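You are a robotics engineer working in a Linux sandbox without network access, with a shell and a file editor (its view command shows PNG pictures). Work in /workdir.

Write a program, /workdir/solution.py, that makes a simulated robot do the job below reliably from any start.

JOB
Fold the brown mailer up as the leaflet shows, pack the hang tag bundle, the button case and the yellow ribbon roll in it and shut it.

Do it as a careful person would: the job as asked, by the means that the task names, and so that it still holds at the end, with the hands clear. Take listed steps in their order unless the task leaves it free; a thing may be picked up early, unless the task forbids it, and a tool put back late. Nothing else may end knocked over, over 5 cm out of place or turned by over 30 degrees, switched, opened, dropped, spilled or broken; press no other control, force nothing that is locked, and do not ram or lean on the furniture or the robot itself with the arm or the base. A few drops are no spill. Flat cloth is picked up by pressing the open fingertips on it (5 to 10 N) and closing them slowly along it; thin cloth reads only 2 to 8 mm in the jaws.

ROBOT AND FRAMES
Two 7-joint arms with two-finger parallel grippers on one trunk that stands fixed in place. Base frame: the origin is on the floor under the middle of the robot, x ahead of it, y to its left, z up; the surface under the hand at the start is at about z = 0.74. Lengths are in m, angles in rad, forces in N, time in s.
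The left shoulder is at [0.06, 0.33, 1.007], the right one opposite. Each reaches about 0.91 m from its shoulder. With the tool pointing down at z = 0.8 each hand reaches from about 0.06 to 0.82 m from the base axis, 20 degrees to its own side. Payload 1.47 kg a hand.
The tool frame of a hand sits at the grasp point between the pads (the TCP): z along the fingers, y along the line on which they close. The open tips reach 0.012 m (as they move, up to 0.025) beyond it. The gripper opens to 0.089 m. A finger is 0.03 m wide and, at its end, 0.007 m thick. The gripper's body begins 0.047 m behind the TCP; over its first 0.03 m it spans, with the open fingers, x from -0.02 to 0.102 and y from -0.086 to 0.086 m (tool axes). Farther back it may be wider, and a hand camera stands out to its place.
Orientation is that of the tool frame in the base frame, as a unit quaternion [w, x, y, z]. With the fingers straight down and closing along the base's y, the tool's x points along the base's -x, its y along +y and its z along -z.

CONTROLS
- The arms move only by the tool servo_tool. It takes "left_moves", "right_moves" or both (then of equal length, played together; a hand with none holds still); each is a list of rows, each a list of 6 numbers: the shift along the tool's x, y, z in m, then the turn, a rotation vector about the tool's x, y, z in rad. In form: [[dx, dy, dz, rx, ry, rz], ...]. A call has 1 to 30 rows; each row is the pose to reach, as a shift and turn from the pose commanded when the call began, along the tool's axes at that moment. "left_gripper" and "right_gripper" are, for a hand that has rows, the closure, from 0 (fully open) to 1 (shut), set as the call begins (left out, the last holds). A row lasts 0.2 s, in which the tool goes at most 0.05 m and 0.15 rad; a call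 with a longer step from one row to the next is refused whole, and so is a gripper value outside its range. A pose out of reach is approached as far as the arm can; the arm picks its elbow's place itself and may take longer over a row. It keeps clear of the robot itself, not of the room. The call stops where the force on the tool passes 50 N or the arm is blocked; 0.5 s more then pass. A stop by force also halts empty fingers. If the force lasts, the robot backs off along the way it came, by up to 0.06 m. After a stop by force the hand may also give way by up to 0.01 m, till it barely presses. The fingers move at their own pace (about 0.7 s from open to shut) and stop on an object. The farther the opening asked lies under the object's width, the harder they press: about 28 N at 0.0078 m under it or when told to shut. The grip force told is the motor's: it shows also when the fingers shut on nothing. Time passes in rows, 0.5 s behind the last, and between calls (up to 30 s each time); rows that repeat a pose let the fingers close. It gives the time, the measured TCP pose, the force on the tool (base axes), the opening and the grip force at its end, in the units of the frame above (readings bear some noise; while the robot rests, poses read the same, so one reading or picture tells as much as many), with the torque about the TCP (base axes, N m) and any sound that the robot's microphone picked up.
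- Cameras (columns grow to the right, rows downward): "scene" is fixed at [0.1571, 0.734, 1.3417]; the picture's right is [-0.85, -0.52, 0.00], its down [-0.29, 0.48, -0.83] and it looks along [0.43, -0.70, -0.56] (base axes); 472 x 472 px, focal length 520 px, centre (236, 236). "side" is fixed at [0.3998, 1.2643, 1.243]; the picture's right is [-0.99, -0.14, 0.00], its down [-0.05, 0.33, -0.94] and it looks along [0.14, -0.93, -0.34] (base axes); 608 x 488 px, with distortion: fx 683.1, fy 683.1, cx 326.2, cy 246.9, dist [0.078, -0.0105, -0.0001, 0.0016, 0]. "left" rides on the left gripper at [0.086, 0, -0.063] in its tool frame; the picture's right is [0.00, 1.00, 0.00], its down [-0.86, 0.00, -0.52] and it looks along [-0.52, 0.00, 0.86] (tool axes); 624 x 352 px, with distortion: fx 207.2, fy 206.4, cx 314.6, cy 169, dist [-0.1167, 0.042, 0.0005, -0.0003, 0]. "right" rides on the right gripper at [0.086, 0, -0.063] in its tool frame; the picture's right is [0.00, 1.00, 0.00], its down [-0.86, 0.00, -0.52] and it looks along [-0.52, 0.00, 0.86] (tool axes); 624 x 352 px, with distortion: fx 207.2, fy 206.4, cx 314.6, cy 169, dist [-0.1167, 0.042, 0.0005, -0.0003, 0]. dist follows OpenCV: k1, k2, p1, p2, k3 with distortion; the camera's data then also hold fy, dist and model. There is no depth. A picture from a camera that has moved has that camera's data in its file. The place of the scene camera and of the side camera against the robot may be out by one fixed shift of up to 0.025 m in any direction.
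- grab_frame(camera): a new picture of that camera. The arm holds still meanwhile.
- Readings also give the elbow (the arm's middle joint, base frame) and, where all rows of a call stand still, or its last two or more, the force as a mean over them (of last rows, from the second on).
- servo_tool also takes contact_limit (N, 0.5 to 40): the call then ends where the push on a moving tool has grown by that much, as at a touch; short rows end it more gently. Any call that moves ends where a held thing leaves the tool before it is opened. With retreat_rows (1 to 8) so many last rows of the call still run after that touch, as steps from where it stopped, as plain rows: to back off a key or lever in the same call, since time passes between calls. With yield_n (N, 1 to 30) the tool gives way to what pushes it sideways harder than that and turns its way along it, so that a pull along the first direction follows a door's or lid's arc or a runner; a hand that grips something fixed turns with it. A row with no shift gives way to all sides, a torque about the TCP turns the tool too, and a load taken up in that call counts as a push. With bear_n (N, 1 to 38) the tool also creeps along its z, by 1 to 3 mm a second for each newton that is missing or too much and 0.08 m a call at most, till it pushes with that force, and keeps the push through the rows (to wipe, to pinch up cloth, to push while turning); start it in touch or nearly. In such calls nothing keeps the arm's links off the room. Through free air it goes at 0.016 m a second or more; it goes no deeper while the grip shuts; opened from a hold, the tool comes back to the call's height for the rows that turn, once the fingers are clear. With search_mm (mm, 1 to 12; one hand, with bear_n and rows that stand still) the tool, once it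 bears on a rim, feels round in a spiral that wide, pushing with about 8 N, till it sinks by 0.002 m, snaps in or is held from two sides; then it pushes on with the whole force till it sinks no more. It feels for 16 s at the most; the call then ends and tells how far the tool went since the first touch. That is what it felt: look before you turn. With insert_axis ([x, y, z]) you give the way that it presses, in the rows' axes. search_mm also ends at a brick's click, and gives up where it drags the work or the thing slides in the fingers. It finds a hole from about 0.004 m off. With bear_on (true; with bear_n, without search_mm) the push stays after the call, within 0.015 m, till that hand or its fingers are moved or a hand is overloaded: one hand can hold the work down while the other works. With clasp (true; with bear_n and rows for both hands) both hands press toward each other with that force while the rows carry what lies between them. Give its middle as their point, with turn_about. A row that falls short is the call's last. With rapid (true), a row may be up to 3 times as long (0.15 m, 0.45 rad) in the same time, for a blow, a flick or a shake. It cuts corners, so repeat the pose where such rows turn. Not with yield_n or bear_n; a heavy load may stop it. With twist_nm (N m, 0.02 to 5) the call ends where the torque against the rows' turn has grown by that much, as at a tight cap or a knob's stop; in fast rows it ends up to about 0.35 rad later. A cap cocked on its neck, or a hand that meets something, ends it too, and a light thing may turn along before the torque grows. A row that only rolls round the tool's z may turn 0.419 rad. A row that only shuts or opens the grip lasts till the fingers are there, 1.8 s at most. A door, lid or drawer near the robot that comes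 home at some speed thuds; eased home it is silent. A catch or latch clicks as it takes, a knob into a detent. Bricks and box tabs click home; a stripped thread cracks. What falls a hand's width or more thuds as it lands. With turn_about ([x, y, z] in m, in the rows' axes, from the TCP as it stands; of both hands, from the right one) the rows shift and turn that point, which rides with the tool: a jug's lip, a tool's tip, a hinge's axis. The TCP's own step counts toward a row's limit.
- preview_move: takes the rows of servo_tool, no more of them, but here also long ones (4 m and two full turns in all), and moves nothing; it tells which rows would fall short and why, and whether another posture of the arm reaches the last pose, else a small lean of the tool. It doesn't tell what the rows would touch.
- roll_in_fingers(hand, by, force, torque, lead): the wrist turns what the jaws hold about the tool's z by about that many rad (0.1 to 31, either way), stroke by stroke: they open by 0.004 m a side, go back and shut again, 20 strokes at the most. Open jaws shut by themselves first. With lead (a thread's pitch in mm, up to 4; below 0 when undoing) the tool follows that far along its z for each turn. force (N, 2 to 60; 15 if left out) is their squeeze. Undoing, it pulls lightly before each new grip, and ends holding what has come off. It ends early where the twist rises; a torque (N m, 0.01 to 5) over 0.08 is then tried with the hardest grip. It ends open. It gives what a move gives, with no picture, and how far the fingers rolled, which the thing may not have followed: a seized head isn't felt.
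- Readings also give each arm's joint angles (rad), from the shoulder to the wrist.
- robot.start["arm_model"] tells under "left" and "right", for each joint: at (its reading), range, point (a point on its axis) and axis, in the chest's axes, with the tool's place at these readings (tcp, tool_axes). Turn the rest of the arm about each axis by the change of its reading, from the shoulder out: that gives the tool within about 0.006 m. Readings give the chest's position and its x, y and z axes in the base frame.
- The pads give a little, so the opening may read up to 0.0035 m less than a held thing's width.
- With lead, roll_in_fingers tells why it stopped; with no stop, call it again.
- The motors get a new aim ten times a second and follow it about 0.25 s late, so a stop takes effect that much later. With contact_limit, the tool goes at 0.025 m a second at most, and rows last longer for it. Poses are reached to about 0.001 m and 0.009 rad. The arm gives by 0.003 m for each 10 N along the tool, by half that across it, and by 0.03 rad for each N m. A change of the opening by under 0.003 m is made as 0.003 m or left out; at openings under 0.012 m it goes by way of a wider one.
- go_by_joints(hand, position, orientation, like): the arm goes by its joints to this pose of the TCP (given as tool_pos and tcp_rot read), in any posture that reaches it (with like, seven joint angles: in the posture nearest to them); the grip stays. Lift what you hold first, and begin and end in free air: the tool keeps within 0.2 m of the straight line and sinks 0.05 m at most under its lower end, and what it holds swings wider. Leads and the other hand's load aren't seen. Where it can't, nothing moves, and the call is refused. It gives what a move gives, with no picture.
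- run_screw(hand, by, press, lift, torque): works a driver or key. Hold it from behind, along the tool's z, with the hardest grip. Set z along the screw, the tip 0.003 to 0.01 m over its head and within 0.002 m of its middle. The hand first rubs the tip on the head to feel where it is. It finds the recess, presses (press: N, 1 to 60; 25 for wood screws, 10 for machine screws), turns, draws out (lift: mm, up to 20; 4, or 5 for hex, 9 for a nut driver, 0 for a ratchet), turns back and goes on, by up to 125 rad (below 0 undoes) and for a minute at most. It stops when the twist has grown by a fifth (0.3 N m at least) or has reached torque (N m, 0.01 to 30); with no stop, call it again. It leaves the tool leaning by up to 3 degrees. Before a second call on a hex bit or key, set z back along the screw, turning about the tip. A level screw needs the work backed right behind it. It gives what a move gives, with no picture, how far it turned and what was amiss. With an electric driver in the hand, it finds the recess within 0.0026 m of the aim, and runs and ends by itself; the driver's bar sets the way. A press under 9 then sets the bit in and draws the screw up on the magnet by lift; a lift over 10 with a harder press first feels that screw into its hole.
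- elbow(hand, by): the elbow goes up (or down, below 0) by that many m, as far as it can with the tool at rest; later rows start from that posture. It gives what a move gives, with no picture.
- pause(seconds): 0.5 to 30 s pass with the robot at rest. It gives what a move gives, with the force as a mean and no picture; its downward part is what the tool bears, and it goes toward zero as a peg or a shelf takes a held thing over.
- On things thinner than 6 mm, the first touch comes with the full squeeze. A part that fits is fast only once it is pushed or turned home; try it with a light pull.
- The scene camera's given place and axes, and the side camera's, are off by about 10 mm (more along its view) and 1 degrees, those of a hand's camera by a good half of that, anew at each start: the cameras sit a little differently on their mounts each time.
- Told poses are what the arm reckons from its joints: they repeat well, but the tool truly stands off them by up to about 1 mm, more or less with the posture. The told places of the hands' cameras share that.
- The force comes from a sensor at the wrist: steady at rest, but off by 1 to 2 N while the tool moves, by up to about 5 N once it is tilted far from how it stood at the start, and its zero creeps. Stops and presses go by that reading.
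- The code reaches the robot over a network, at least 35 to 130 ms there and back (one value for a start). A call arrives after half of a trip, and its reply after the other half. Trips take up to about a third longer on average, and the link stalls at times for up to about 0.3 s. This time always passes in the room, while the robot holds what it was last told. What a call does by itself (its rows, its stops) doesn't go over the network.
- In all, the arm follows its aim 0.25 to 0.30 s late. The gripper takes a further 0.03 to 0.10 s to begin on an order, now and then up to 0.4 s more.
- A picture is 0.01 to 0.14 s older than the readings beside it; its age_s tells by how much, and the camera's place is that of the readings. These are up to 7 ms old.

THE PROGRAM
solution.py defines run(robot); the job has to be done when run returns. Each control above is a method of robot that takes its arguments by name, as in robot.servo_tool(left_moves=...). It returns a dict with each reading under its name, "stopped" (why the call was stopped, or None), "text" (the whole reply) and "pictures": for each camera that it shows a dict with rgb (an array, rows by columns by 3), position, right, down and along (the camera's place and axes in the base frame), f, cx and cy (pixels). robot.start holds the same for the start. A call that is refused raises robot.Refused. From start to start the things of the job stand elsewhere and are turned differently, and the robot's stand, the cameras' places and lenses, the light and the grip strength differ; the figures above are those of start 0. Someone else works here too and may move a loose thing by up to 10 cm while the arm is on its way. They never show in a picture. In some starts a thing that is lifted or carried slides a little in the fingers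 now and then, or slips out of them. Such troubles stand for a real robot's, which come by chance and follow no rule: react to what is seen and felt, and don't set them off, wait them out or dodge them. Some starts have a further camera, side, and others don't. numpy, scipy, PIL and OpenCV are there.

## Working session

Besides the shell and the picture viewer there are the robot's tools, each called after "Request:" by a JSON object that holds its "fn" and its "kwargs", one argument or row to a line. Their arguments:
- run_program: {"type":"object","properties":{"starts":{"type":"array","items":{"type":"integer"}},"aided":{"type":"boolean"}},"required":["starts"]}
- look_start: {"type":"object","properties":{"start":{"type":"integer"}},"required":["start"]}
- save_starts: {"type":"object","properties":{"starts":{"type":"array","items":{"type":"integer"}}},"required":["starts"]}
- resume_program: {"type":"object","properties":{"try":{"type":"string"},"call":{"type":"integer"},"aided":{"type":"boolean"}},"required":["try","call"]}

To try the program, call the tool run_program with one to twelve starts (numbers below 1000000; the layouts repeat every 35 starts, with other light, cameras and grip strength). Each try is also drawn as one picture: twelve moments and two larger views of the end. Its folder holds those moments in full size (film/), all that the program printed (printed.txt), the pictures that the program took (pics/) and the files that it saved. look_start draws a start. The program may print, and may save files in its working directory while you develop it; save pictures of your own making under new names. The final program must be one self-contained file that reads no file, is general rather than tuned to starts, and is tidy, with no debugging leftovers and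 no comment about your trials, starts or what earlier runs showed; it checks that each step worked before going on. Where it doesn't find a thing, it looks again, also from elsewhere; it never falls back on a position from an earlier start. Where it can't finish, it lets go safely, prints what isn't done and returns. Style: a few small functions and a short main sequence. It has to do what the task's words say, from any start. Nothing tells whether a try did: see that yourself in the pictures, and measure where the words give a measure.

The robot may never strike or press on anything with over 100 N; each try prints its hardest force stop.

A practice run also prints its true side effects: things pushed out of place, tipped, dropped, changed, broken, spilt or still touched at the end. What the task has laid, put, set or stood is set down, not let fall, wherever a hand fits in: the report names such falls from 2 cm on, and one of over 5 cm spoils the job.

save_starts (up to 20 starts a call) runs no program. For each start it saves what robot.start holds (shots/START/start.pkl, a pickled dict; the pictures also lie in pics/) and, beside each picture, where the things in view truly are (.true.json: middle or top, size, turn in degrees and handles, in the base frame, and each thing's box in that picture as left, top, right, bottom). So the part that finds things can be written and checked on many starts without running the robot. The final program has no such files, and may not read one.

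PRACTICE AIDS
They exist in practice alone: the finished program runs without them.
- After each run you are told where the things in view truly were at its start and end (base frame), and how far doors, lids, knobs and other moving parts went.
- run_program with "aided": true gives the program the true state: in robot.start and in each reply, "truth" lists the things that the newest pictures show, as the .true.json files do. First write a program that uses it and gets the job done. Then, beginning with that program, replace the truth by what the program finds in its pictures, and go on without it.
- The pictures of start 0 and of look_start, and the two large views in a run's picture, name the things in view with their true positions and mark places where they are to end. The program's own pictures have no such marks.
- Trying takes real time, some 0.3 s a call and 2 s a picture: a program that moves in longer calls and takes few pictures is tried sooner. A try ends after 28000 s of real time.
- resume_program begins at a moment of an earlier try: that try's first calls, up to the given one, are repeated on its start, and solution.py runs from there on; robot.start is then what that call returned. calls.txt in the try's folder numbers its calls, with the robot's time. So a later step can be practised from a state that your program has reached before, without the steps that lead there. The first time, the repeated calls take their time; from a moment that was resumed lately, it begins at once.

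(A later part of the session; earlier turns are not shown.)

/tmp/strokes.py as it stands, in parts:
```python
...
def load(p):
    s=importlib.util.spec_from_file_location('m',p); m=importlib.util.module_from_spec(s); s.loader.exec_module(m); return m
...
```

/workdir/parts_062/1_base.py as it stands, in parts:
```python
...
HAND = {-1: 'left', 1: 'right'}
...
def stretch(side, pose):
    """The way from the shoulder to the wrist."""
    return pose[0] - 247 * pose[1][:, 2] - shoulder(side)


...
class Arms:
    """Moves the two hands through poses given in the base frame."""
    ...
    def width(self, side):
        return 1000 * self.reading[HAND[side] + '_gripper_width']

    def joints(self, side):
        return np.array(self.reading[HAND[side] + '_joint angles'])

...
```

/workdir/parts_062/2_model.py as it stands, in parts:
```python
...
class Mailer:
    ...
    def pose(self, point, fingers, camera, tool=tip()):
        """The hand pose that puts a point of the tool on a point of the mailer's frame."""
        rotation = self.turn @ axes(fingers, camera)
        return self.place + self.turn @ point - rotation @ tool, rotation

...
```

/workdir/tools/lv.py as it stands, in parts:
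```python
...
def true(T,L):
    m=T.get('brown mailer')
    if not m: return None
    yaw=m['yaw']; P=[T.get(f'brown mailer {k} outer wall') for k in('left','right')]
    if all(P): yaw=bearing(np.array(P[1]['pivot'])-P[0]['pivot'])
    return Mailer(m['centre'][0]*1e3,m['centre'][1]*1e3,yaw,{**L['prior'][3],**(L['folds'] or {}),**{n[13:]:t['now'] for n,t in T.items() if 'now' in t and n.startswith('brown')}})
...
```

```bash
cd /workdir; cat parts/5_fold.py
```

```text
# ------------------------------------------------------------ moving the mailer

def at_edge(edge):
    """The blank with its front wall out over the table's edge, turned to suit the right arm."""
    return Mailer(edge + 72, 50, -65)


def way_to_edge(box, edge):
    """Poses of the blank: to where it has room to turn, round, and out to the edge."""
    goal = at_edge(edge)
    yaw = wrap(goal.yaw, box.yaw)
    stops = np.array([[*(box.place + box.turn @ PIVOT), box.yaw], [*turning_spot(edge), box.yaw],
                      [*turning_spot(edge), yaw], [*(goal.place + goal.turn @ PIVOT), yaw]])
    if box.is_near(goal, 60, 15):
        stops = stops[[0, -1]]
    way = [stops[0]]
    for a, b in zip(stops, stops[1:]):
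        way += list(np.linspace(a, b, int(np.linalg.norm((b - a) * (1, 1, 1, 5)) / 25) + 2)[1:])
    return [Mailer(*(stop[:3] - rot(stop[3] * Z) @ PIVOT)[:2], stop[3]) for stop in way]


def in_corner(box, corner, camera=Y, height=-1.8, gap=0.5):
    """Shut fingers on the table, in the corner between an ear and a side wall."""
    return box.pose(np.r_[corner * (np.array([151, 77]) + gap), height], -Z, camera)


def over_edge(path, edge):
    """Ease the fingers up where their path comes back onto the table."""
    return [raised(b, 2.3 * (abs(b[0][0] - edge) < 40 and b[0][0] > a[0][0])) for a, b in zip(path, path[1:])]


def stroke(way, corner):
    """As much of the way as the arms can go with the right hand in this corner."""
    for n, box in enumerate(way):
        poses = {s: in_corner(box, s * corner) for s in HAND}
        reach = [np.linalg.norm(stretch(s, poses[s])) for s in HAND]
        apart = poses[-1][0][1] - poses[1][0][1]
        if abs(box.yaw - way[0].yaw) > 92 or apart < 45 or min(reach) < 240 or max(reach) > 700:
            return way[:n]
    return way


def best_corner(way, edge):
    """The right hand's corner for the longest stroke, with both fingers on the table if that can be."""
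    def merit(corner):
        boxes = stroke(way, corner)
        return len(boxes), all(in_corner(box, s * corner)[0][0] > edge + 15 for box in boxes for s in HAND)

    return max(np.array([(1, 1), (1, -1), (-1, 1), (-1, -1)]), key=merit)


def drag(job):
    """Slide the flat blank between two fingertips, as far toward the edge as one stroke goes."""
    arms, way = job.arms, way_to_edge(job.box, job.edge)
    corner = best_corner(way, job.edge)
    way = stroke(way, corner)
    if len(way) < 2:
        raise Trouble('the blank is out of reach')
    cameras = {s: Y * np.sign(way[len(way) // 2].turn[:, 1] @ heading(25 * s)) for s in HAND}

    def cage(box, **place):
        return {s: in_corner(box, s * corner, cameras[s], **place) for s in HAND}

    arms.enter(cage(way[0], height=24, gap=8), grip={-1: 0, 1: 0})
    if not arms.move(cage(way[0], height=4, gap=8), step=4, touch=5):
        arms.move({s: [cage(way[0], gap=8)[s], cage(way[0])[s]] for s in HAND}, step=3)
        arms.move({s: over_edge([cage(box)[s] for box in way], job.edge) for s in HAND}, step=13)
        arms.move(cage(way[-1], height=2, gap=4))
        job.box = way[-1]


def drag_to_edge(job):
    """Bring the blank to the table's edge, in as many strokes as it takes."""
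    for _ in range(8):
        if job.box.is_near(at_edge(job.edge), 16, 6):
            return
        try:
            drag(job)
        except Trouble:
            job.arms.let_go()
        job.look()
    raise Trouble('the blank did not get to the edge of the table')


def centre(job, y=MIDDLE):
    """Slide the mailer by its front wall to where both arms work best, unless it is there."""
    arms, goal = job.arms, Mailer(max(500, job.edge + 85), y, -90, job.box.folds)
    if job.box.is_near(goal, 20, 7):
        return
    s = 1 if job.box.place[1] + y < 200 else -1

    def on_wall(box, height, out=0):
        return box.pose((0, -59 - out, height), -Z, s * X)

    out = 45 * cs(job.box.folds['front wall'])[0]
    arms.enter({s: on_wall(job.box, 80, out)}, grip={s: 34})
    arms.move({s: [on_wall(job.box, 42, out), on_wall(job.box, 38)]}, step=10)
    pinch_card(arms, s)
    arms.move({s: on_wall(goal, 39)}, step=15, turn=4.5)
    arms.grip({s: 30})
    job.box = goal
    job.look()


def pinch_card(arms, *sides):
    arms.grip(dict.fromkeys(sides, 0))
    check_card(arms, *sides)


def check_card(arms, *sides):
    if not all(1 < arms.width(s) < 9 for s in sides):
        raise Trouble('the card is not in the fingers')


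def check_free(arms, side):
    if np.linalg.norm(arms.reading[HAND[side] + '_wrist_force'][:2]) > 9:
        raise Trouble('the card is caught on something')


# -------------------------------------------------------- front and back walls

def press_down(arms, side, pose):
    """Come down the last bit onto the card and bear on it."""
    arms.move({side: raised(pose, 16)}, step=20)
    arms.move({side: pose}, step=4)


def on_base(box):
    return box.pose((-30, 18, -2.5), lean(24, 90), -X)


def on_side_wall(box, side):
    """Open fingers pressing a flat side wall to the table."""
    return box.pose((190 * side, 0, -7.5), lean(15, 90 - 90 * side), side * X, tip(70, 15))


def under_front(box, angle, tilt=45, push=2):
    """Shut fingers, from the robot's side, under the front wall at an angle."""
    along, face = rot(-angle * X) @ -Y, rot(-angle * X) @ Z
    fingers, flat = lean(tilt, -90), rot(tilt * X) @ Y
    crease = np.array([-30, push - 59, 1.5])
    if angle < 90 - tilt:
        point = crease + 63 * along - 1.5 * face + 14 * fingers - 6.3 * flat
    else:
        point = crease + 49 * along - (1.5 + 5 * abs(flat @ face)) * face
    return box.pose(point, fingers, -X)


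def under_lid(box, angle, x=-48):
    """Shut left fingers behind the lid, which is in line with the back wall at an angle."""
    along, face = rot(angle * X) @ Y, rot(angle * X) @ Z
    tilt, azimuth = (np.interp(angle, (26, 80, 120, 150), v) for v in ((55, 50, 35, 25), (190, 175, 135, 120)))
    tool = axes(lean(tilt, azimuth), heading(azimuth - 90))
    depth = np.clip((x + 77) / max(tool[0, 2], 0.1), 0, 35)
    corners = np.array([(i, j * (5 + k / 12), -k) for i, j, k in product((-15, 15), (-1, 1), (0, depth))]) @ tool.T
    point = (x, 59, 1.5) + 198 * along - (1.5 + (corners @ face).max()) * face
    return box.pose(point, tool[:, 2], tool[:, 0])


def crease_front(job):
    """Lift the front wall from below, where it stands out over the table's edge."""
    drag_to_edge(job)
    arms, box = job.arms, job.box
    arms.enter({-1: raised(on_base(box), 40), 1: under_front(box, 60, 25, -70)}, grip={-1: 0, 1: 0})
    press_down(arms, -1, on_base(box))
    arms.move({1: [under_front(box, 20, 25, -14), under_front(box, 0, 25, -12)]}, step=20)
    arms.move({1: [under_front(box, angle, 25, 1) for angle in (0, 5, 10, 15)]}, step=4)
    arms.move({1: [under_front(box, angle, np.interp(angle, (15, 40), (25, 45))) for angle in range(20, 101, 5)]},
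              step=6, wait=10)
    arms.move({1: [under_front(box, angle, push=0) for angle in (90, 80, 70, 60)] + [under_front(box, 60, push=-25)]},
              step=12)


def crease_back(job):
    """Press the sprung front wall down so that the lid tips up, get under the lid and lift it."""
    arms, box = job.arms, job.box

    def on_front(angle):
        c, s = cs(angle)
        return box.pose((30, -59 - 34 * c + 6.5 * s, 2 + 34 * s), -Z, X)

    front, above = box.folds['front wall'], box.pose((30, -70, 90), -Z, X)
    holding = box.pose((20, -5, -2), lean(18, -45), X)
    arms.enter({1: above, -1: under_lid(box, 30, -190)}, grip={-1: 0, 1: 0})
    arms.move({1: on_front(front + 10), -1: under_lid(box, 26, -165)}, step=20)
    arms.move({1: [on_front(angle) for angle in np.linspace(front, 0, 5)]}, step=6)
    arms.move({-1: under_lid(box, 26)}, step=20)
    arms.move({1: [on_front(20), on_front(40), above]}, step=8)
    arms.move({1: raised(holding, 60)}, step=20)
    press_down(arms, 1, holding)
    arms.move({-1: [under_lid(box, angle) for angle in range(32, 97, 8)]}, step=18, wait=10)
    arms.move({-1: [under_lid(box, angle) for angle in range(88, 23, -8)] + [under_lid(box, 24, -170)]}, step=25)


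def raise_front(job):
    """Overbend the front wall so that it springs back to upright."""
    arms, box = job.arms, job.box
    arms.enter({-1: raised(on_base(box), 100), 1: under_front(box, 60, push=-50)}, grip={-1: 0, 1: 0})
    press_down(arms, -1, on_base(box))
    arms.move({1: under_front(box, 25, push=-10)}, step=10)
    arms.move({1: [under_front(box, angle) for angle in np.linspace(30, 141, 13)]}, step=6, wait=40)
    arms.move({1: [under_front(box, angle, push=0) for angle in range(130, 69, -10)]}, step=12)
    arms.move({1: under_front(box, 70, push=-25)})


def raise_back(job):
    """Overbend the back wall, by the lid, so that it springs back to upright."""
    arms, box = job.arms, job.box
    arms.enter({-1: under_lid(box, 26, -170), 1: raised(on_side_wall(box, 1), 100)}, grip={-1: 0, 1: 70})
    press_down(arms, 1, on_side_wall(box, 1))
    arms.move({-1: under_lid(box, 26)}, step=20)
    arms.move({-1: [under_lid(box, angle) for angle in range(32, 153, 8)]}, step=18, wait=40)
    arms.move({-1: [under_lid(box, angle) for angle in range(144, 63, -8)] + [under_lid(box, 64, -170)]}, step=25)


# ---------------------------------------------------------- ears and side walls

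def behind_ear(box, side, end, angle, gap=0):
    """Shut fingers on the outside of the back (end 1) or front (end -1) ear at an angle."""
    c, s = cs(angle)
    along, face = np.array([side * c, -end * s, 0]), np.array([side * s, end * c, 0])
    azimuth = np.interp(angle, (0, 45, 90, 150), (15, 0, -20, -50) if end > 0 else (-30, -25, -20, -15))
    fingers = lean(np.interp(angle, (0, 90, 150), (45, 42, 36)), azimuth) * (side, 1, 1)
    camera = heading(azimuth + 90) * (side, 1, 1)
    corners = np.array(list(product((-15, 15), (-5, 5), [0]))) @ axes(fingers, camera).T
    touching = np.average(corners, axis=0, weights=np.exp(-(corners @ face) / 2))
    point = (90 * side, 60 * end, 0) + (38 - touching @ along) * along + (1.5 + gap - (corners @ face).min()) * face
    return box.pose(point + (6 - corners[:, 2].min()) * Z, fingers, camera)


def fold_ears(job, side):
    """Overbend the two ears of one side so that they stay turned in."""
    centre(job)
    arms, box = job.arms, job.box
    arms.enter({-side: raised(on_side_wall(box, -side), 100), side: drawn_back(behind_ear(box, side, 1, -15, 12), 120)},
               grip={-side: 70, side: 0})
    press_down(arms, -side, on_side_wall(box, -side))
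    for end, most in ((1, 150), (-1, 144)):
        start = behind_ear(box, side, end, -15, 12)
        arms.move({side: [drawn_back(start, 75), start]}, step=25)
        arms.move({side: [behind_ear(box, side, end, angle) for angle in np.linspace(-5, most, 14)]}, step=9, wait=30)
        arms.move({side: [behind_ear(box, side, end, angle) for angle in np.linspace(most, 75, 6)]}, step=12)
        arms.move({side: drawn_back(arms.aim[side], 90)})


def on_front_wall(box, side, lift=0, roll=0):
    """The jaws round the front wall, with the mailer lifted and rolled by them."""
    turn = rot(side * roll * Y)
    return box.pose(turn @ (52 * side, -59, 34) + lift * Z, turn @ lean(25, 90 - 90 * side), side * X)


def at_side(box, side, x, z, tilt, width, y=-28, slant=35):
    """The outer fingertip at (x, z) beside a side wall; the hand slants forward, clear of the lid."""
    c, s = cs(tilt)
    point = side * (x - c * width / 2), y, z + s * width / 2
    return box.pose(point, rot(side * tilt * Y) @ lean(slant, -90), Y, tip(width, -15))


def raise_side(arms, box, side):
    """Lift the mailer to get a finger under a side wall, stand that up and turn its top in."""
    def under(angle, radius=112):
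        c, s = cs(angle)
        return at_side(box, side, 96.7 + radius * c, radius * s - 3.5, 55, 0)

    holding = on_front_wall(box, -side)
    # The shoulder is turned round first, or the hand would dip on its way to the side.
    arms.swing(side, arms.aim[side], SHOULDER_POSTURE)
    arms.enter({-side: drawn_back(holding, 70), side: at_side(box, side, 260, 70, 55, 0)},
               {-side: 40, side: 0}, {side: SIDE_POSTURE})
    arms.move({-side: holding, side: at_side(box, side, 250, 22, 55, 0)}, step=15)
    pinch_card(arms, -side)
    arms.move({-side: on_front_wall(box, -side, 35, 8)}, step=8)
    check_card(arms, -side)
    arms.move({side: at_side(box, side, 203, 22, 55, 0)}, step=10)
    arms.move({-side: holding, side: under(23)}, step=8)
    arms.move({side: [under(angle) for angle in range(30, 91, 10)] + [under(88, 100)]}, step=12)
    check_free(arms, side)
    arms.move({side: at_side(box, side, 131, 54, 55, 48)}, grip={side: 48}, step=20, wait=2)
    course = (100, 52, 55), (98.5, 51, 40), (97.5, 50, 27)
    arms.move({side: [at_side(box, side, *point, 48) for point in course]}, step=6, turn=4)
    check_free(arms, side)


def tuck_in_side(arms, box, side, depth):
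    """Close the jaws down on a side wall so that its tabs sink into their slots."""
    arms.move({side: [at_side(box, side, 96.5, 47, 0, 48), at_side(box, side, 96, 25, 0, 48, -22, 28)]}, step=5, turn=4)
    check_free(arms, side)
    for width, z in ((38, 19), (30, 14), (24, 12), (17, 12), (12, 18)):
        arms.move({side: at_side(box, side, 95.5, z, 0, width, -22, 28)}, grip={side: width}, step=10, wait=2)
    arms.grip({side: 6})
    if arms.width(side) < 7:
        raise Trouble(f'the {HAND[side]} wall is not in the fingers')
    arms.move({side: raised(arms.aim[side], -depth)}, step=3, wait=2)
    arms.grip({side: 24})


def press_side_home(arms, box, side):
    """Press on the top of a rolled side wall with shut fingers."""
    def on_top(height):
        return box.pose((88 * side, -4, height), lean(25, -90), Y, tip(0, -15))

    arms.move({side: arms.shifted(side, box.turn @ (0, -30, 80))})
    arms.move({side: [on_top(82), on_top(70)]}, grip={side: 0}, step=8)
    check_free(arms, side)
    arms.move({side: on_top(50)}, step=3, wait=3)
    arms.move({side: [on_top(85), raised(box.pose((100 * side, -50, 85), lean(25, -90), Y), 20)]})


def roll_side(job, side):
    """Stand a side wall up, roll its inner wall over the ears and lock it till it clicks."""
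    centre(job)
    arms, box, clicks = job.arms, job.box, job.arms.clicks
    first = box.folds[HAND[-side] + ' outer wall'] < 45
    raise_side(arms, box, side)
    if first:
        # Nothing holds the back wall upright yet, so the free hand does while its ear is trapped.
        arms.grip({-side: 30})
        arms.move({-side: drawn_back(arms.aim[-side], 70)})
        arms.move({-side: [under_lid(box, 110, -200), under_lid(box, 68, -200), under_lid(box, 68)]}, grip={-side: 0})
        arms.move({-side: [under_lid(box, angle) for angle in (80, 90, 98)]}, step=10)
    for depth in (12, 13, 14, 15):
        tuck_in_side(arms, box, side, depth)
        if first and depth == 12:
            arms.move({-side: [under_lid(box, 75), under_lid(box, 75, -200)]})
        press_side_home(arms, box, side)
        if arms.clicks >= clicks + 2:
            break
        arms.move({side: at_side(box, side, 100, 85, 0, 48, -45)}, grip={side: 48}, wait=3)
    else:
        raise Trouble(f'the {HAND[side]} wall did not click home')
    if not first:
        # Only now that the walls stand square can the first one sink all the way.
        arms.grip({-side: 30})
        arms.move({-side: drawn_back(arms.aim[-side], 70)})
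        press_side_home(arms, box, -side)


# ---------------------------------------------------------------------- the lid

def on_lid(tilt, point):
    """A point of the lid, which has come forward from upright by tilt; z runs from its crease to the tuck flap's."""
    return (0, 59, 64.5) + rot(tilt * X) @ point


def lid_angles(box):
    """The lid's tilt and the tuck flap's fold."""
    return box.folds['lid'] + box.folds['back wall'] - 90, box.folds['tuck flap']


def on_tuck(box, angle, tilt=0):
    """The right jaws round the tuck flap, from the side."""
    flap = rot((tilt + angle) * X)
    return box.pose(on_lid(tilt, (52, 0, 114.4)) + flap @ (32 * Z), flap @ lean(70, 0), flap @ -Z)


def on_wing(box, side, angle, tilt=3):
    """The jaws round a wing of the lid."""
    lid, along = rot(tilt * X), heading(-angle) * (side, 1, 1)
    return box.pose(on_lid(tilt, (82 * side, 0, 66) + 20 * along), lid @ (-along - Z) / np.sqrt(2), lid @ Z)


def lid_press(box, tilt, along=114.4):
    """Shut right fingers on the outside of the lid."""
    return box.pose(on_lid(tilt, (15, 0, along)) + 3 * Z, lean(12, 0), Y)


def astride(box, tilt, angle):
    """Open jaws over the ridge between lid and tuck flap; the front finger sets the angles of both."""
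    point = on_lid(tilt, (5, 0, 114.4)) + rot((tilt + angle) * X) @ (0, 1.5, 33)
    return box.pose(point, lean(np.clip(tilt - 40, 0, 28), -90), -X, tip(43, 0, -21.5))


def rocked_back(box, tilt, slant):
    """The same jaws with the rear finger bearing on the lid."""
    return box.pose(on_lid(tilt, (5, 1.5, 78)), lean(slant, -90), -X, tip(43, 0, 21.5))


def backstop(box, gap):
    """Open left fingers behind the back wall."""
    return box.pose((0, 60.5 + gap, 30), rot(-12 * X) @ lean(30, 180), Y, tip(70, -15))


def bend_lid_back(job):
    """Take the forward set out of the lid, whose wing would be in the way of the second side wall."""
    centre(job)
    arms, box = job.arms, job.box

    def before_lid(tilt):
        return box.pose(on_lid(tilt, (-35, -1.5, 95)), lean(45, -90), Y, tip(0, 15))

    holding = on_front_wall(box, 1)
    arms.enter({1: drawn_back(holding, 70), -1: before_lid(40)}, grip={1: 40, -1: 0})
    arms.move({1: holding}, step=15)
    pinch_card(arms, 1)
    arms.move({-1: [before_lid(tilt) for tilt in (15, 0, -12, -24)]}, step=10, wait=25)
    arms.move({-1: [before_lid(tilt) for tilt in (-5, 15, 40)]}, step=15)
    arms.grip({1: 30})
    arms.move({1: drawn_back(holding, 70)})


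def fold_tuck(job):
    """Overbend the tuck flap while the other hand holds the front wall."""
    centre(job)
    arms, box = job.arms, job.box
    tilt, angle = lid_angles(box)
    start, holding = on_tuck(box, angle, tilt), on_front_wall(box, -1)
    arms.enter({1: drawn_back(start, 90), -1: drawn_back(holding, 80)}, grip={1: 50, -1: 26})
    arms.move({1: start, -1: holding}, step=20)
    pinch_card(arms, -1, 1)
    arms.move({1: [on_tuck(box, a) for a in np.linspace(angle, 115, 8)]}, step=10, wait=30)
    arms.move({1: [on_tuck(box, a) for a in (100, 86, 72)]}, step=10)
    arms.grip({1: 24, -1: 24})
    arms.move({1: drawn_back(arms.aim[1], 110), -1: drawn_back(holding, 90)})
    arms.move({-1: arms.shifted(-1, box.turn @ (-60, 0, 30))})


def release_wing(arms, box, side):
    """Slip the fingers off a folded wing and take the hand away."""
    arms.grip({side: 16})
    arms.move({side: drawn_back(on_wing(box, side, 90, 30), 60)}, step=15)
    arms.move({side: [arms.shifted(side, box.turn @ (55 * side, 0, 0)),
                      box.pose((200 * side, -20, 220), lean(35, -90), Y)]})
    arms.withdraw(box.place, [side])


def fold_wings(job):
    """Fold both wings in, lead them inside the walls and leave the lid half lowered."""
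    centre(job)
    arms, box = job.arms, job.box
    wings = {s: box.folds[HAND[s] + ' lid wing'] for s in HAND}
    start = {s: on_wing(box, s, wings[s], lid_angles(box)[0]) for s in HAND}
    arms.enter({s: drawn_back(on_wing(box, s, 0), 150) for s in HAND},
               dict.fromkeys(HAND, 50), dict.fromkeys(HAND, WING_POSTURE))
    # With the elbows high the wrists would straighten and flip half way through the fold.
    for s in HAND:
        arms.lower_elbow(s, 230)
    arms.move({s: [drawn_back(start[s], 65), start[s]] for s in HAND}, step=20)
    pinch_card(arms, -1, 1)
    arms.move({s: [on_wing(box, s, angle) for angle in np.linspace(wings[s], 93, 8)] for s in HAND}, step=10)
    arms.move({s: [on_wing(box, s, 93, t) for t in (10, 20, 30)] for s in HAND}, step=8)
    release_wing(arms, box, 1)
    arms.enter({1: raised(lid_press(box, 30), 30)}, grip={1: 0})
    arms.move({1: raised(lid_press(box, 30), -1)}, step=8)
    release_wing(arms, box, -1)
    arms.move({1: [lid_press(box, t) for t in (37, 45, 54, 63)]}, step=8, wait=25)
    arms.move({1: [lid_press(box, t) for t in (54, 45, 36)]}, step=10)


def lift_lid(job):
    """Raise the lid again from under its tuck flap, which has come down outside the front wall."""
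    arms, box = job.arms, job.box

    def from_front(y, z):
        return box.pose((5, y, z), lean(55, -90), -X)

    holding = box.pose((-93, 15, 59), lean(25, 180), Y)
    arms.enter({-1: raised(holding, 30), 1: from_front(-135, 22)}, grip={-1: 0, 1: 0})
    press_down(arms, -1, holding)
    arms.move({1: [from_front(*p) for p in ((-76, 22), (-78, 75), (-66, 110), (-44, 140))]}, step=8, wait=25)
    arms.move({1: [from_front(-66, 110), from_front(-120, 110)], -1: raised(holding, 30)}, step=12)
    job.look({'lid': 40, 'tuck flap': 45})


def lead_flap_in(job):
    """Bend the tuck flap in behind the front wall while the lid comes down."""
    arms, box = job.arms, job.box
    tilt, angle = lid_angles(box)
    arms.enter({-1: raised(backstop(box, 30), 60)}, grip={-1: 70})
    arms.move({-1: [backstop(box, 15), backstop(box, 0.5)]}, step=10)
    arms.enter({1: raised(astride(box, tilt, angle), 25)}, grip={1: 43})
    course = [*np.linspace((tilt, angle + 5), (tilt + 3, 110), 6), (58, 112), (64, 111), (69, 106)]
    arms.move({1: [astride(box, *point) for point in course] + [rocked_back(box, 75, 15), rocked_back(box, 81, 0)]},
              step=4, turn=3)
    arms.grip({1: 60})
    arms.move({1: raised(arms.aim[1], 50), -1: backstop(box, 20)}, step=12)


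def shut(job):
    """Get the tuck flap behind the front wall and press the lid down flat."""
    tilt, angle = lid_angles(job.box)
    if tilt > 60 and angle < 75:
        lift_lid(job)
    if tilt <= 60 or angle < 75:
        lead_flap_in(job)
    job.arms.move({1: raised(lid_press(job.box, 70, 100), 20)}, grip={1: 0})
    if job.arms.move({1: [lid_press(job.box, tilt, 100) for tilt in (70, 80, 86, 92.5)]}, step=6, wait=25, touch=15):
        raise Trouble('something keeps the lid from going down')
    job.arms.move({1: raised(job.arms.aim[1], 40)}, step=12)
```

```bash
cd /workdir; ls runs | tail -15; tail -40 runs/067_start1002/calls.txt; cat runs/067_start1002/printed.txt; ls runs/067_start1002 runs/067_start1002/pics | tail -30
```

```text
064_start251
065_start251
066_start251
067_start1002
067_start603
067_start646
067_start685
067_start727
067_start763
067_start799
067_start835
067_start873
067_start909
067_start920
067_start964
337 805.7 s servo_tool
338 809.2 s servo_tool
339 811.3 s go_by_joints
340 813.6 s servo_tool
341 813.7 s grab_frame
342 813.9 s grab_frame
343 821.3 s servo_tool
344 824.2 s servo_tool
345 824.4 s grab_frame
346 825.8 s servo_tool
347 825.9 s grab_frame
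348 828.4 s servo_tool
349 830.5 s servo_tool
350 831.8 s servo_tool
351 834.5 s servo_tool
352 836.3 s servo_tool
353 838.5 s servo_tool
354 840.4 s servo_tool
355 842.3 s servo_tool
356 847.0 s servo_tool
357 851.8 s servo_tool
358 852.6 s servo_tool
359 854.2 s go_by_joints
360 856.3 s servo_tool
361 856.4 s grab_frame
362 856.6 s grab_frame
363 860.1 s servo_tool
364 861.7 s go_by_joints
365 862.8 s servo_tool
366 862.9 s grab_frame
367 865.8 s servo_tool
368 867.5 s servo_tool
369 869.6 s servo_tool
370 871.5 s servo_tool
371 873.4 s servo_tool
372 874.7 s servo_tool
373 876.5 s servo_tool
374 877.4 s servo_tool
375 879.3 s servo_tool
376 880.2 s servo_tool
Gave up: a move was cut short: out of reach. Not done: pack the things; fold the tuck flap; fold the wings in; shut the lid.
349_left.json
349_left.png
350_right.json
350_right.png
353_right.json
353_right.png
355_right.json
355_right.png
370_left.json
370_left.png
371_right.json
371_right.png
374_left.json
374_left.png
376_left.json
376_left.png
391_left.json
391_left.png
392_right.json
392_right.png
395_right.json
395_right.png
397_right.json
397_right.png
412_left.json
412_left.png
413_right.json
413_right.png
417_left.json
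417_left.png
```

```bash
cd /workdir; cat tools/refit.py; cat tools/mk.py; cat parts/dev.py; cat tools/sheet.py; ls shots | wc -l; ls shots | head -80
```

```text
"""refit.py RUN DEVRUN pic [pic..]: fit the flat blank in an unaided run's pictures"""
import sys,json,glob,pickle; sys.path.insert(0,'/workdir')
from solution import *
np.set_printoptions(suppress=True,precision=1)
L=pickle.load(open(f'/workdir/runs/{sys.argv[2]}/looks.pkl','rb'))[0]
def view(f,s):
    p=json.load(open(f[:-3]+'json')); p['rgb']=cv2.imread(f)[:,:,::-1]
    A=np.array([p['right'],p['down'],p['along']]).T; M=np.array([[0,1,0],[-.857,0,-.515],[-.515,0,.857]]).T
    R=A@M.T; v=View(p,(1e3*np.array(p['position'])-TABLE-R@(86,0,-63),R),L['mounts'][s]); v.find_card(L['edge']); return v
print('edge',L['edge'])
for n in map(int,sys.argv[3:]):
    V=[view(f'/workdir/runs/{sys.argv[1]}/pics/{n+i:03d}_{HAND[s]}.png',s) for i,s in enumerate(HAND)]
    b=locate(Mailer(L['edge']+100,0,-65),V,['front wall'],turns=range(0,360,15)); print(n,b.place[:2],round(wrap(b.yaw)),round(b.folds['front wall']),round(overlap(b,V),2))
#!/usr/bin/env python3
"""mk.py final | mk.py [o] [last=K] [from=RUN:K] [tries=N] [extra=FILE]"""
import sys,glob,pickle
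a=dict((x.split('=')+[1])[:2] for x in sys.argv[1:])
s=''.join(open(f).read() for f in sorted(glob.glob('/workdir/'+a.get('parts','parts')+'/[0-9]_*.py')))
if 'final' not in a:
    st=None;k=n=0
    if 'from' in a:
        r,k=a['from'].split(':'); k=int(k); r,_,z=r.partition('s'); d=glob.glob(f'/workdir/runs/{int(r):03d}_start{z or "*"}')[0]
        _,n,st=[x for x in pickle.load(open(d+'/states.pkl','rb')) if x[0]==k][0]; print('resume',d.split('/')[-1],'call',n)
    s+=f"\nOVERRIDE={'o' in a}; FIRST={k}; LAST={a.get('last',99)}; BASE={n}; RESUME={st!r}\nTRIES={a.get('tries',3)}\n"+open('/workdir/parts/dev.py').read()
    if 'extra' in a: s+=open(a['extra']).read()
open('/workdir/solution.py','w').write(s); compile(s,'solution.py','exec')


# ======================= development harness =======================
import sys as _sys, pickle as _pickle, time as _time
np.set_printoptions(suppress=True,precision=1,linewidth=220)
_SH={'front wall':'F','back wall':'B','left front ear':'eLF','right front ear':'eRF','left back ear':'eLB','right back ear':'eRB','left outer wall':'Lo','left wall top':'Lt','left inner wall':'Li','right outer wall':'Ro','right wall top':'Rt','right inner wall':'Ri','lid':'lid','tuck flap':'tuck','left lid wing':'wL','right lid wing':'wR'}
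_D=dict(T={},fresh={},n=0,job=None,log=[],looks=[],pics=[],states=[],seen={})
def _note(r):
    t=r.get('truth',[]); t=t['things'] if isinstance(t,dict) else t
    _D['fresh']={x['name']:x for x in t}; _D['T'].update(_D['fresh']); _D['seen'].update(_D['fresh'])
def _true(T):
    m=T.get('brown mailer')
    if not m: return None
    yaw=m['yaw']; P=[T.get(f'brown mailer {k} outer wall') for k in('left','right')]
    if all(P): yaw=bearing(np.array(P[1]['pivot'])-P[0]['pivot'])
    return Mailer(m['centre'][0]*1e3,m['centre'][1]*1e3,yaw),{n[13:]:t['now'] for n,t in T.items() if 'now' in t and n.startswith('brown')}
def _L(*a): _D['log'].append(' '.join(map(str,a)))
def _P(*a): _L(*a); print(*a)
_call=Arms.call
def _dcall(self,control,**k):
    r=_call(self,control,**k); _D['n']+=1; _note(r)
    if control=='grab_frame': _D['pics'].append((k['camera'],r['pictures'][k['camera']],self.pose(1 if k['camera']=='right' else -1)))
    if r.get('stopped') or 'out of reach' in r['text']: _L('   !',control,r.get('stopped'),*[l[:300] for l in r['text'].split('\n') if 'out of reach' in l])
    if control=='go_by_joints': _L('   swing',k['hand'],np.round(r[k['hand']+'_joint angles'],1),r['clock'])
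    if r.get('heard'): _L('   heard',r['heard'])
    return r
Arms.call=_dcall
_move=Arms.move
def _dmove(self,*a,**k):
    f=_sys._getframe(1)
    while f.f_code.co_name in('grip','enter'): f=f.f_back
    try: return _move(self,*a,**k)
    finally:
        b=_D['job'].box or Mailer(0,0,0); T=_D['fresh']; t=_true(T); s=''
        for h in HAND:
            p,R=self.pose(h); q=b.turn.T@(p+R@tip(self.width(h))-b.place); J=np.abs(self.reading[HAND[h]+'_joint angles'])
            if q[2]<250: s+=f" {HAND[h][0]}{np.round(q).astype(int)}F{b.turn.T@self.reading[HAND[h]+'_wrist_force']}w{self.width(h):.0f}"
            if J[[0,2,3,4,6]].max()>2.95 or J[1]>1.95: s+=f" J{HAND[h][0]}{np.round(self.reading[HAND[h]+'_joint angles'],1)}"
        if t: s+=f" m{np.round(b.turn.T@(t[0].place-b.place))[:2].astype(int)}y{wrap(t[0].yaw-b.yaw):.0f}t{T['brown mailer']['tilt']} "+' '.join(f"{_SH[n]}{v:.0f}" for n,v in sorted(t[1].items()) if abs(v-b.folds[n])>2.5)
        if 'THINGS' in f.f_code.co_names or f.f_code.co_name in('over',): 
            n=f.f_locals.get('name'); x=T.get(n)
            if x: s+=f" @{np.round(np.array(x['centre'])*1e3-TABLE).astype(int)}y{x['yaw']:.0f}t{x['tilt']}"
        if f.f_code.co_name!='withdraw' or ' J' in s: _L(f"#{_D['n']} {f.f_code.co_name}:{f.f_lineno}{s}")
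Arms.move=_dmove
_init=Job.__init__
def _dinit(self,robot):
    _init(self,robot); _D['job']=self; _note(robot.start)
    if RESUME:
        self.box=Mailer(*RESUME['box']); self.edge=RESUME['edge']; self.packed=RESUME['packed']
        self.things={n:(np.array(f[0]),f[1]) if f else None for n,f in RESUME['things'].items()}
        for s in HAND: self.mounts[s][:]=RESUME['mounts'][s]
Job.__init__=_dinit
def _report(self,tag,prior,folds,views):
    t=_true(_D['seen']); b=self.box
    _D['looks'].append(dict(tag=tag,prior=prior and (*prior.place[:2],prior.yaw,prior.folds),folds=folds,edge=self.edge,mounts={s:m.copy() for s,m in self.mounts.items()},pics=_D['pics'][-(4 if tag=='survey' else 2):],truth=dict(_D['seen'])))
    if not b: return
    s=f"  {tag} ({b.place[0]:.0f},{b.place[1]:.0f},{b.yaw:.0f})"+(f" o{overlap(b,views):.2f}" if views else '')
    if t:
        s+=f" err{(b.place-t[0].place)[:2]}{wrap(b.yaw-t[0].yaw):.1f} "+' '.join(f"{_SH[n]}{b.folds[n]:.0f}/{v:.0f}" for n,v in t[1].items() if abs(v-b.folds[n])>4 or n in(folds or {}))
        if OVERRIDE and (tag!='survey'): self.box=Mailer(*t[0].place[:2],t[0].yaw,{**(prior.folds if prior else {}),**(folds or {}),**t[1]})
    else: s+=' '+' '.join(f"{_SH[n]}{b.folds[n]:.0f}" for n in folds or {})
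    _L(s)
_look=Job.look
def _dlook(self,folds=None):
    prior=self.box; self.arms.withdraw(self.box.place); _D['seen']={}; v=None
    try: v=_look(self,folds)
    except Trouble as e:
        _P('  LOOK FAILED',e)
        if not OVERRIDE: raise
        v=self.card_views()
    finally: _report(self,'look',prior,folds,v)
    return v
Job.look=_dlook
_survey=Job.survey
def _dsurvey(self):
    try: _survey(self)
    finally:
        _report(self,'survey',None,None,None); _L(f'  edge {self.edge}',*self.mounts.values(),*[f"{n[:3]}{f[0][:2]}{f[1]:.0f}" if f else '-' for n,f in self.things.items()])
Job.survey=_dsurvey
_tinit=Trouble.__init__
def _dt(self,*a): _tinit(self,*a); _P(f"  #{_D['n']} TROUBLE",*a)
Trouble.__init__=_dt
_carry=carry_out
def carry_out(job,action,folds):
    k=[s[1] for s in STEPS].index(action)
    if k<FIRST or k>LAST: return
    b=job.box
    _D['states'].append((k,_D['n'],b and dict(box=(float(b.place[0]),float(b.place[1]),float(b.yaw),{n:float(v) for n,v in b.folds.items()}),edge=float(job.edge),packed=list(job.packed),things={n:(f[0].tolist(),float(f[1])) if f else None for n,f in job.things.items()},mounts={s:m.tolist() for s,m in job.mounts.items()})))
    _L(f"== {k} {STEPS[k][0]} after call {_D['n']} clock {job.arms.reading['clock']} real {_time.time()-_D['t0']:.0f}")
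    _carry(job,action,folds)
_run=run
def run(robot):
    _D['t0']=_time.time(); _D['n']=BASE
    try: _run(robot)
    finally:
        _L(f"end real {_time.time()-_D['t0']:.0f}")
        open('log.txt','w').write('\n'.join(_D['log'])+'\n'); _pickle.dump(_D['states'],open('states.pkl','wb')); _pickle.dump(_D['looks'],open('looks.pkl','wb'))
_spot=spot_again
def spot_again(job,side,name,place,yaw,distance):
    try: return _spot(job,side,name,place,yaw,distance)
    finally:
        f=job.things[name]; x=_D['T'].get(name)
        _L(f"   spot {name[:6]} moved {f and (f[0]-place)[:2]} turn {f and round(wrap(f[1]-yaw,0,180))}"+(f" err {(f[0]-1e3*np.array(x['centre']))[:2]}" if f and x else ''))
"""sheet.py RUNDIR lo hi [cols]: contact sheet of the program's own pictures"""
import sys,glob,cv2,numpy as np,os
d=sys.argv[1]; lo,hi=int(sys.argv[2]),int(sys.argv[3]); c=int(sys.argv[4]) if sys.argv[4:] else 4
fs=[f for f in sorted(glob.glob(f'/workdir/runs/{d}/pics/*.png')) if lo<=int(os.path.basename(f)[:3])<=hi]
ims=[]
for f in fs:
    im=cv2.resize(cv2.imread(f),(416,235),interpolation=cv2.INTER_AREA)
    cv2.putText(im,os.path.basename(f)[:-4],(4,16),0,0.55,(0,0,255),2); ims.append(im)
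ims+=[np.zeros_like(ims[0])]*(-len(ims)%c)
cv2.imwrite('/workdir/view/a.png',np.vstack([np.hstack(ims[i:i+c]) for i in range(0,len(ims),c)])); print(len(fs))
35
0
1
10
11
12
13
14
15
16
17
18
19
2
20
21
22
23
24
25
26
27
28
29
3
30
31
32
33
34
4
5
6
7
8
9
```

```bash
cd /workdir; sed -n 300,377p runs/067_start1002/calls.txt | tr '\n' ';'; ls runs/067_start1002 runs/067_start1002/pics | tr '\n' ' '; cp -r parts parts_067; cat > tools/x_probe.py <<'EOF'
def run(robot):
    a=Arms(robot)
    for s in HAND:
        p,R=a.pose(s); print(s,p,R[:,2],R[:,0],a.width(s),np.round(a.joints(s),2),np.linalg.norm(stretch(s,(p,R))))
    print(robot.start.get('text'))
EOF
cd tools; python3 mk.py extra=x_probe.py
```

```text
300 722.0 s servo_tool;301 722.2 s grab_frame;302 722.3 s grab_frame;303 728.3 s servo_tool;304 730.6 s servo_tool;305 730.8 s grab_frame;306 732.1 s servo_tool;307 732.3 s grab_frame;308 734.7 s servo_tool;309 736.8 s servo_tool;310 738.1 s servo_tool;311 741.6 s servo_tool;312 744.7 s servo_tool;313 746.2 s servo_tool;314 749.0 s servo_tool;315 750.9 s servo_tool;316 754.4 s servo_tool;317 759.2 s servo_tool;318 762.9 s servo_tool;319 764.7 s go_by_joints;320 766.8 s servo_tool;321 767.0 s grab_frame;322 767.1 s grab_frame;323 774.8 s servo_tool;324 776.6 s servo_tool;325 776.7 s grab_frame;326 778.3 s servo_tool;327 778.4 s grab_frame;328 781.4 s servo_tool;329 783.5 s servo_tool;330 784.6 s servo_tool;331 788.7 s servo_tool;332 791.8 s servo_tool;333 793.0 s servo_tool;334 795.9 s servo_tool;335 797.7 s servo_tool;336 801.0 s servo_tool;337 805.7 s servo_tool;338 809.2 s servo_tool;339 811.3 s go_by_joints;340 813.6 s servo_tool;341 813.7 s grab_frame;342 813.9 s grab_frame;343 821.3 s servo_tool;344 824.2 s servo_tool;345 824.4 s grab_frame;346 825.8 s servo_tool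;347 825.9 s grab_frame;348 828.4 s servo_tool;349 830.5 s servo_tool;350 831.8 s servo_tool;351 834.5 s servo_tool;352 836.3 s servo_tool;353 838.5 s servo_tool;354 840.4 s servo_tool;355 842.3 s servo_tool;356 847.0 s servo_tool;357 851.8 s servo_tool;358 852.6 s servo_tool;359 854.2 s go_by_joints;360 856.3 s servo_tool;361 856.4 s grab_frame;362 856.6 s grab_frame;363 860.1 s servo_tool;364 861.7 s go_by_joints;365 862.8 s servo_tool;366 862.9 s grab_frame;367 865.8 s servo_tool;368 867.5 s servo_tool;369 869.6 s servo_tool;370 871.5 s servo_tool;371 873.4 s servo_tool;372 874.7 s servo_tool;373 876.5 s servo_tool;374 877.4 s servo_tool;375 879.3 s servo_tool;376 880.2 s servo_tool;runs/067_start1002: calls.txt film film.png pics printed.txt solution.py  runs/067_start1002/pics: 000_left.json 000_left.png 000_right.json 000_right.png 000_scene.json 000_scene.png 000_side.json 000_side.png 003_left.json 003_left.png 004_right.json 004_right.png 010_left.json 010_left.png 011_right.json 011_right.png 015_right.json 015_right.png 017_right.json 017_right.png 028_right.json 028_right.png 030_right.json 030_right.png 041_right.json 041_right.png 052_right.json 052_right.png 055_right.json 055_right.png 065_right.json 065_right.png 075_left.json 075_left.png 076_right.json 076_right.png 089_left.json 089_left.png 090_right.json 090_right.png 104_left.json 104_left.png 105_right.json 105_right.png 121_left.json 121_left.png 122_right.json 122_right.png 137_left.json 137_left.png 138_right.json 138_right.png 157_left.json 157_left.png 158_right.json 158_right.png 176_left.json 176_left.png 177_right.json 177_right.png 196_left.json 196_left.png 197_right.json 197_right.png 206_left.json 206_left.png 207_right.json 207_right.png 231_left.json 231_left.png 233_right.json 233_right.png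 257_left.json 257_left.png 258_right.json 258_right.png 297_left.json 297_left.png 298_right.json 298_right.png 312_left.json 312_left.png 313_right.json 313_right.png 349_left.json 349_left.png 350_right.json 350_right.png 353_right.json 353_right.png 355_right.json 355_right.png 370_left.json 370_left.png 371_right.json 371_right.png 374_left.json 374_left.png 376_left.json 376_left.png 391_left.json 391_left.png 392_right.json 392_right.png 395_right.json 395_right.png 397_right.json 397_right.png 412_left.json 412_left.png 413_right.json 413_right.png 417_left.json 417_left.png 
```

Request:
{"fn": "resume_program", "kwargs": {
  "try": "067_start1002",
  "call": 370,
  "aided": true
}}

```text
start 1002: the program ran to its end; ended at 872 s after 0 calls; force stops 0; side effects: trims box front is still touched; picture: runs/068_start1002/film.png
truly, at the start (base frame, m): brown mailer middle [0.602, 0.18, 0.741], turned 92.0 degrees; hang tag bundle middle [0.753, -0.192, 0.748], turned -112.0 degrees; brown mailer inside top [0.598, 0.18, 0.743], turned 92.0 degrees; button case middle [0.654, 0.511, 0.748], turned -49.0 degrees; yellow ribbon roll middle [0.566, -0.216, 0.748], turned -159.0 degrees; brown mailer right back ear middle [0.508, 0.292, 0.741], turned to 0.0 degrees (shut 90.0, open 0.0); brown mailer right lid wing middle [0.418, 0.278, 0.741], turned to 0.0 degrees (shut 90.0, open 0.0); brown mailer left lid wing middle [0.427, 0.067, 0.741], turned to 0.0 degrees (shut 90.0, open 0.0); brown mailer left back ear middle [0.518, 0.06, 0.741], turned to 0.0 degrees (shut 90.0, open 0.0); brown mailer left inner wall middle [0.611, -0.014, 0.741], turned to 0.0 degrees (shut 90.0, open 0.0); brown mailer right wall top middle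 [0.596, 0.34, 0.741], turned to 0.0 degrees (shut 90.0, open 0.0); brown mailer right inner wall middle [0.594, 0.374, 0.741], turned to 0.0 degrees (shut 90.0, open 0.0); brown mailer left wall top middle [0.609, 0.02, 0.741], turned to 0.0 degrees (shut 90.0, open 0.0); brown mailer right outer wall middle [0.597, 0.305, 0.741], turned to -0.0 degrees (shut 90.0, open 0.0); brown mailer left outer wall middle [0.608, 0.055, 0.741], turned to -0.0 degrees (shut 90.0, open 0.0); brown mailer back wall middle [0.512, 0.176, 0.741], turned to -0.0 degrees (shut 90.0, open 0.0)
truly, at the end (base frame, m): brown mailer middle [0.501, 0.093, 0.742], turned -90.0 degrees; hang tag bundle middle [0.512, 0.092, 0.751], turned -1.0 degrees; brown mailer inside top [0.505, 0.093, 0.743], turned -90.0 degrees; button case middle [0.514, 0.092, 0.767], turned 180.0 degrees; yellow ribbon roll middle [0.491, -0.164, 0.748], turned -86.0 degrees; brown mailer front wall middle [0.442, 0.093, 0.773], turned to 90.1 degrees (shut 90.0, open 0.0); brown mailer left front ear middle [0.469, 0.183, 0.772], turned to 89.5 degrees (shut 90.0, open 0.0); brown mailer right front ear middle [0.468, 0.003, 0.772], turned to 89.5 degrees (shut 90.0, open 0.0); brown mailer left wall top middle [0.501, 0.183, 0.804], turned to 93.5 degrees (shut 90.0, open 0.0); brown mailer right wall top middle [0.501, 0.002, 0.804], turned to 92.6 degrees (shut 90.0, open 0.0); brown mailer left inner wall middle [0.501, 0.179, 0.773], turned to 85.9 degrees (shut 90.0, open 0.0); brown mailer right inner wall middle [0.501, 0.006, 0.773], turned to 86.7 degrees (shut 90.0, open 0.0); brown mailer left outer wall middle [0.501, 0.186, 0.773], turned to 89.6 degrees (shut 90.0, open 0.0); brown mailer right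 outer wall middle [0.501, -0.001, 0.773], turned to 89.6 degrees (shut 90.0, open 0.0); brown mailer back wall middle [0.561, 0.092, 0.773], turned to 89.4 degrees (shut 90.0, open 0.0); brown mailer left back ear middle [0.534, 0.183, 0.772], turned to 89.5 degrees (shut 90.0, open 0.0)
truly, parts that move: brown mailer right back ear turns from 90 (shut) to 0 (open) degrees: 0 at the start, -3.8 to 147 on the way, 89.5 at the end; brown mailer right lid wing turns from 90 (shut) to 0 (open) degrees: 0 at the start, -0.1 to 0 on the way, -0.1 at the end; brown mailer left lid wing turns from 90 (shut) to 0 (open) degrees: 0 at the start, 0 to 1.2 on the way, 0.8 at the end; brown mailer left back ear turns from 90 (shut) to 0 (open) degrees: 0 at the start, -1.1 to 147.4 on the way, 89.5 at the end; brown mailer left inner wall turns from 90 (shut) to 0 (open) degrees: 0 at the start, 0 to 107.9 on the way, 85.9 at the end; brown mailer right wall top turns from 90 (shut) to 0 (open) degrees: 0 at the start, -0.5 to 93.8 on the way, 92.6 at the end; brown mailer right inner wall turns from 90 (shut) to 0 (open) degrees: 0 at the start, 0 to 109.1 on the way, 86.7 at the end; brown mailer left wall top turns from 90 (shut) to 0 (open) degrees: 0 at the start, -0.4 to 99.3 on the way, 93.5 at the end
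-1 [519.7 139.6 329.9] [-0. -0. -1.] [-0.  1. -0.] 88.7 [-0.2  0.1  0.7  1.7 -0.1  1.4  2. ] 586.3460769596127
1 [442.5  93.   63.1] [-0. -0. -1.] [-0. -1.  0.] 2.9 [ 0.7  0.5  0.1  1.8 -0.1  0.8  2.5] 572.412302811128
clock: 871.5
left_tool_pos: [0.5197, 0.1396, 1.0699]
left_tcp_rot: [0.0, 0.706, 0.708, -0.001]
left_wrist_force: [0.3, 0.3, 0.9]
left_moment: [-0.03, 0.07, -0.01]
left_gripper_width: 0.0887
left_grasp_force: 0.0
left_joint angles: [-0.239, 0.082, 0.663, 1.669, -0.049, 1.41, 2.0]
left_elbow: [0.131, 0.314, 1.2959]
right_tool_pos: [0.4425, 0.093, 0.8031]
right_tcp_rot: [-0.001, -0.706, 0.708, 0.0]
right_wrist_force: [0.1, -1.3, 0.3]
right_moment: [0.23, 0.01, 0.07]
right_gripper_width: 0.0029
right_grasp_force: 24.9
right_joint angles: [0.719, 0.539, 0.131, 1.803, -0.093, 0.808, 2.468]
right_elbow: [0.2021, -0.1962, 1.2319]
right hand out of reach, approached as far as the arm can: row 6 (row 6: the arm would meet the other arm; short by 0.01 m and 0.0 rad)
right joints allow a turn about the tool's z of: [1.222, -0.524]
chest position: [0.0001, -0.0001, 1.0071]
chest axes: [[1.0, 0.0, 0.0], [0.0, 1.0, 0.0], [0.0, 0.0, 1.0]]
```

```bash
cd /workdir; ls shots/3 shots/3/pics; python3 -c "
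import json;d=json.load(open('shots/3/pics/000_left.true.json'));print(type(d)); t=d['things'] if isinstance(d,dict) else d
for x in t: print(x['name'],{k:v for k,v in x.items() if k!='name'} if 'brown mailer ' not in x['name'] else '')"; ls runs | sed 's/.*start//' | sort -un | tr '\n' ' '; cat runs/067_start909/pics/004_right.json
```

```text
shots/3:
pics
start.pkl

shots/3/pics:
000_left.json
000_left.png
000_left.true.json
000_right.json
000_right.png
000_right.true.json
000_scene.json
000_scene.png
000_scene.true.json
000_side.json
000_side.png
000_side.true.json
<class 'dict'>
brown mailer {'centre': [0.559, 0.109, 0.741], 'size': [0.186, 0.118, 0.003], 'yaw': -100.0, 'tilt': 0, 'foot_top_z': [0.74, 0.743], 'box': [177, 123, 273, 189]}
hang tag bundle {'centre': [0.578, -0.218, 0.748], 'size': [0.082, 0.047, 0.016], 'yaw': 174.0, 'tilt': 0, 'foot_top_z': [0.74, 0.756], 'box': [57, 150, 106, 187]}
brown mailer inside 
button case {'centre': [0.608, 0.411, 0.748], 'size': [0.076, 0.052, 0.016], 'yaw': -22.0, 'tilt': 0, 'foot_top_z': [0.74, 0.756], 'box': [353, 159, 391, 197]}
yellow ribbon roll {'centre': [0.672, -0.165, 0.748], 'size': [0.054, 0.054, 0.017], 'yaw': -113.0, 'tilt': 0, 'foot_top_z': [0.74, 0.757], 'box': [114, 191, 142, 213]}
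brown mailer left front ear 
brown mailer left wall top 
brown mailer left inner wall 
brown mailer left outer wall 
brown mailer right front ear 
brown mailer right inner wall 
brown mailer front wall 
brown mailer right wall top 
brown mailer right outer wall 
brown mailer left back ear 
brown mailer right back ear 
0 1 2 3 4 5 6 7 8 9 10 11 12 13 14 15 16 17 18 19 20 21 22 23 24 25 26 27 28 29 30 31 32 33 34 35 40 44 47 48 58 59 62 65 67 68 77 106 142 178 214 251 288 325 361 399 435 471 507 603 646 685 727 763 799 835 873 909 920 964 1002 cat: runs/067_start909/pics/004_right.json: No such file or directory
```

Request:
{"fn": "save_starts", "kwargs": {
  "starts": [909,2000,2001,2002,2003,2004,2005,2006,2007,2008,2009,2010,2011,2012,2013,2014,2015,2016,2017,2018]
}}

```text
shots/909: start.pkl, pics/000_scene.true.json, pics/000_right.true.json, pics/000_left.true.json, pics/000_side.true.json
shots/2000: start.pkl, pics/000_scene.true.json, pics/000_right.true.json, pics/000_left.true.json, pics/000_side.true.json
shots/2001: start.pkl, pics/000_scene.true.json, pics/000_right.true.json, pics/000_left.true.json, pics/000_side.true.json
shots/2002: start.pkl, pics/000_scene.true.json, pics/000_right.true.json, pics/000_left.true.json, pics/000_side.true.json
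shots/2003: start.pkl, pics/000_scene.true.json, pics/000_right.true.json, pics/000_left.true.json, pics/000_side.true.json
shots/2004: start.pkl, pics/000_scene.true.json, pics/000_right.true.json, pics/000_left.true.json, pics/000_side.true.json
shots/2005: start.pkl, pics/000_scene.true.json, pics/000_right.true.json, pics/000_left.true.json, pics/000_side.true.json
shots/2006: start.pkl, pics/000_scene.true.json, pics/000_right.true.json, pics/000_left.true.json, pics/000_side.true.json
shots/2007: start.pkl, pics/000_scene.true.json, pics/000_right.true.json, pics/000_left.true.json, pics/000_side.true.json
shots/2008: start.pkl, pics/000_scene.true.json, pics/000_right.true.json, pics/000_left.true.json, pics/000_side.true.json
shots/2009: start.pkl, pics/000_scene.true.json, pics/000_right.true.json, pics/000_left.true.json, pics/000_side.true.json
shots/2010: start.pkl, pics/000_scene.true.json, pics/000_right.true.json, pics/000_left.true.json, pics/000_side.true.json
shots/2011: start.pkl, pics/000_scene.true.json, pics/000_right.true.json, pics/000_left.true.json, pics/000_side.true.json
shots/2012: start.pkl, pics/000_scene.true.json, pics/000_right.true.json, pics/000_left.true.json, pics/000_side.true.json
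shots/2013: start.pkl, pics/000_scene.true.json, pics/000_right.true.json, pics/000_left.true.json, pics/000_side.true.json
shots/2014: start.pkl, pics/000_scene.true.json, pics/000_right.true.json, pics/000_left.true.json, pics/000_side.true.json
shots/2015: start.pkl, pics/000_scene.true.json, pics/000_right.true.json, pics/000_left.true.json, pics/000_side.true.json
shots/2016: start.pkl, pics/000_scene.true.json, pics/000_right.true.json, pics/000_left.true.json, pics/000_side.true.json
shots/2017: start.pkl, pics/000_scene.true.json, pics/000_right.true.json, pics/000_left.true.json, pics/000_side.true.json
shots/2018: start.pkl, pics/000_scene.true.json, pics/000_right.true.json, pics/000_left.true.json, pics/000_side.true.json
```

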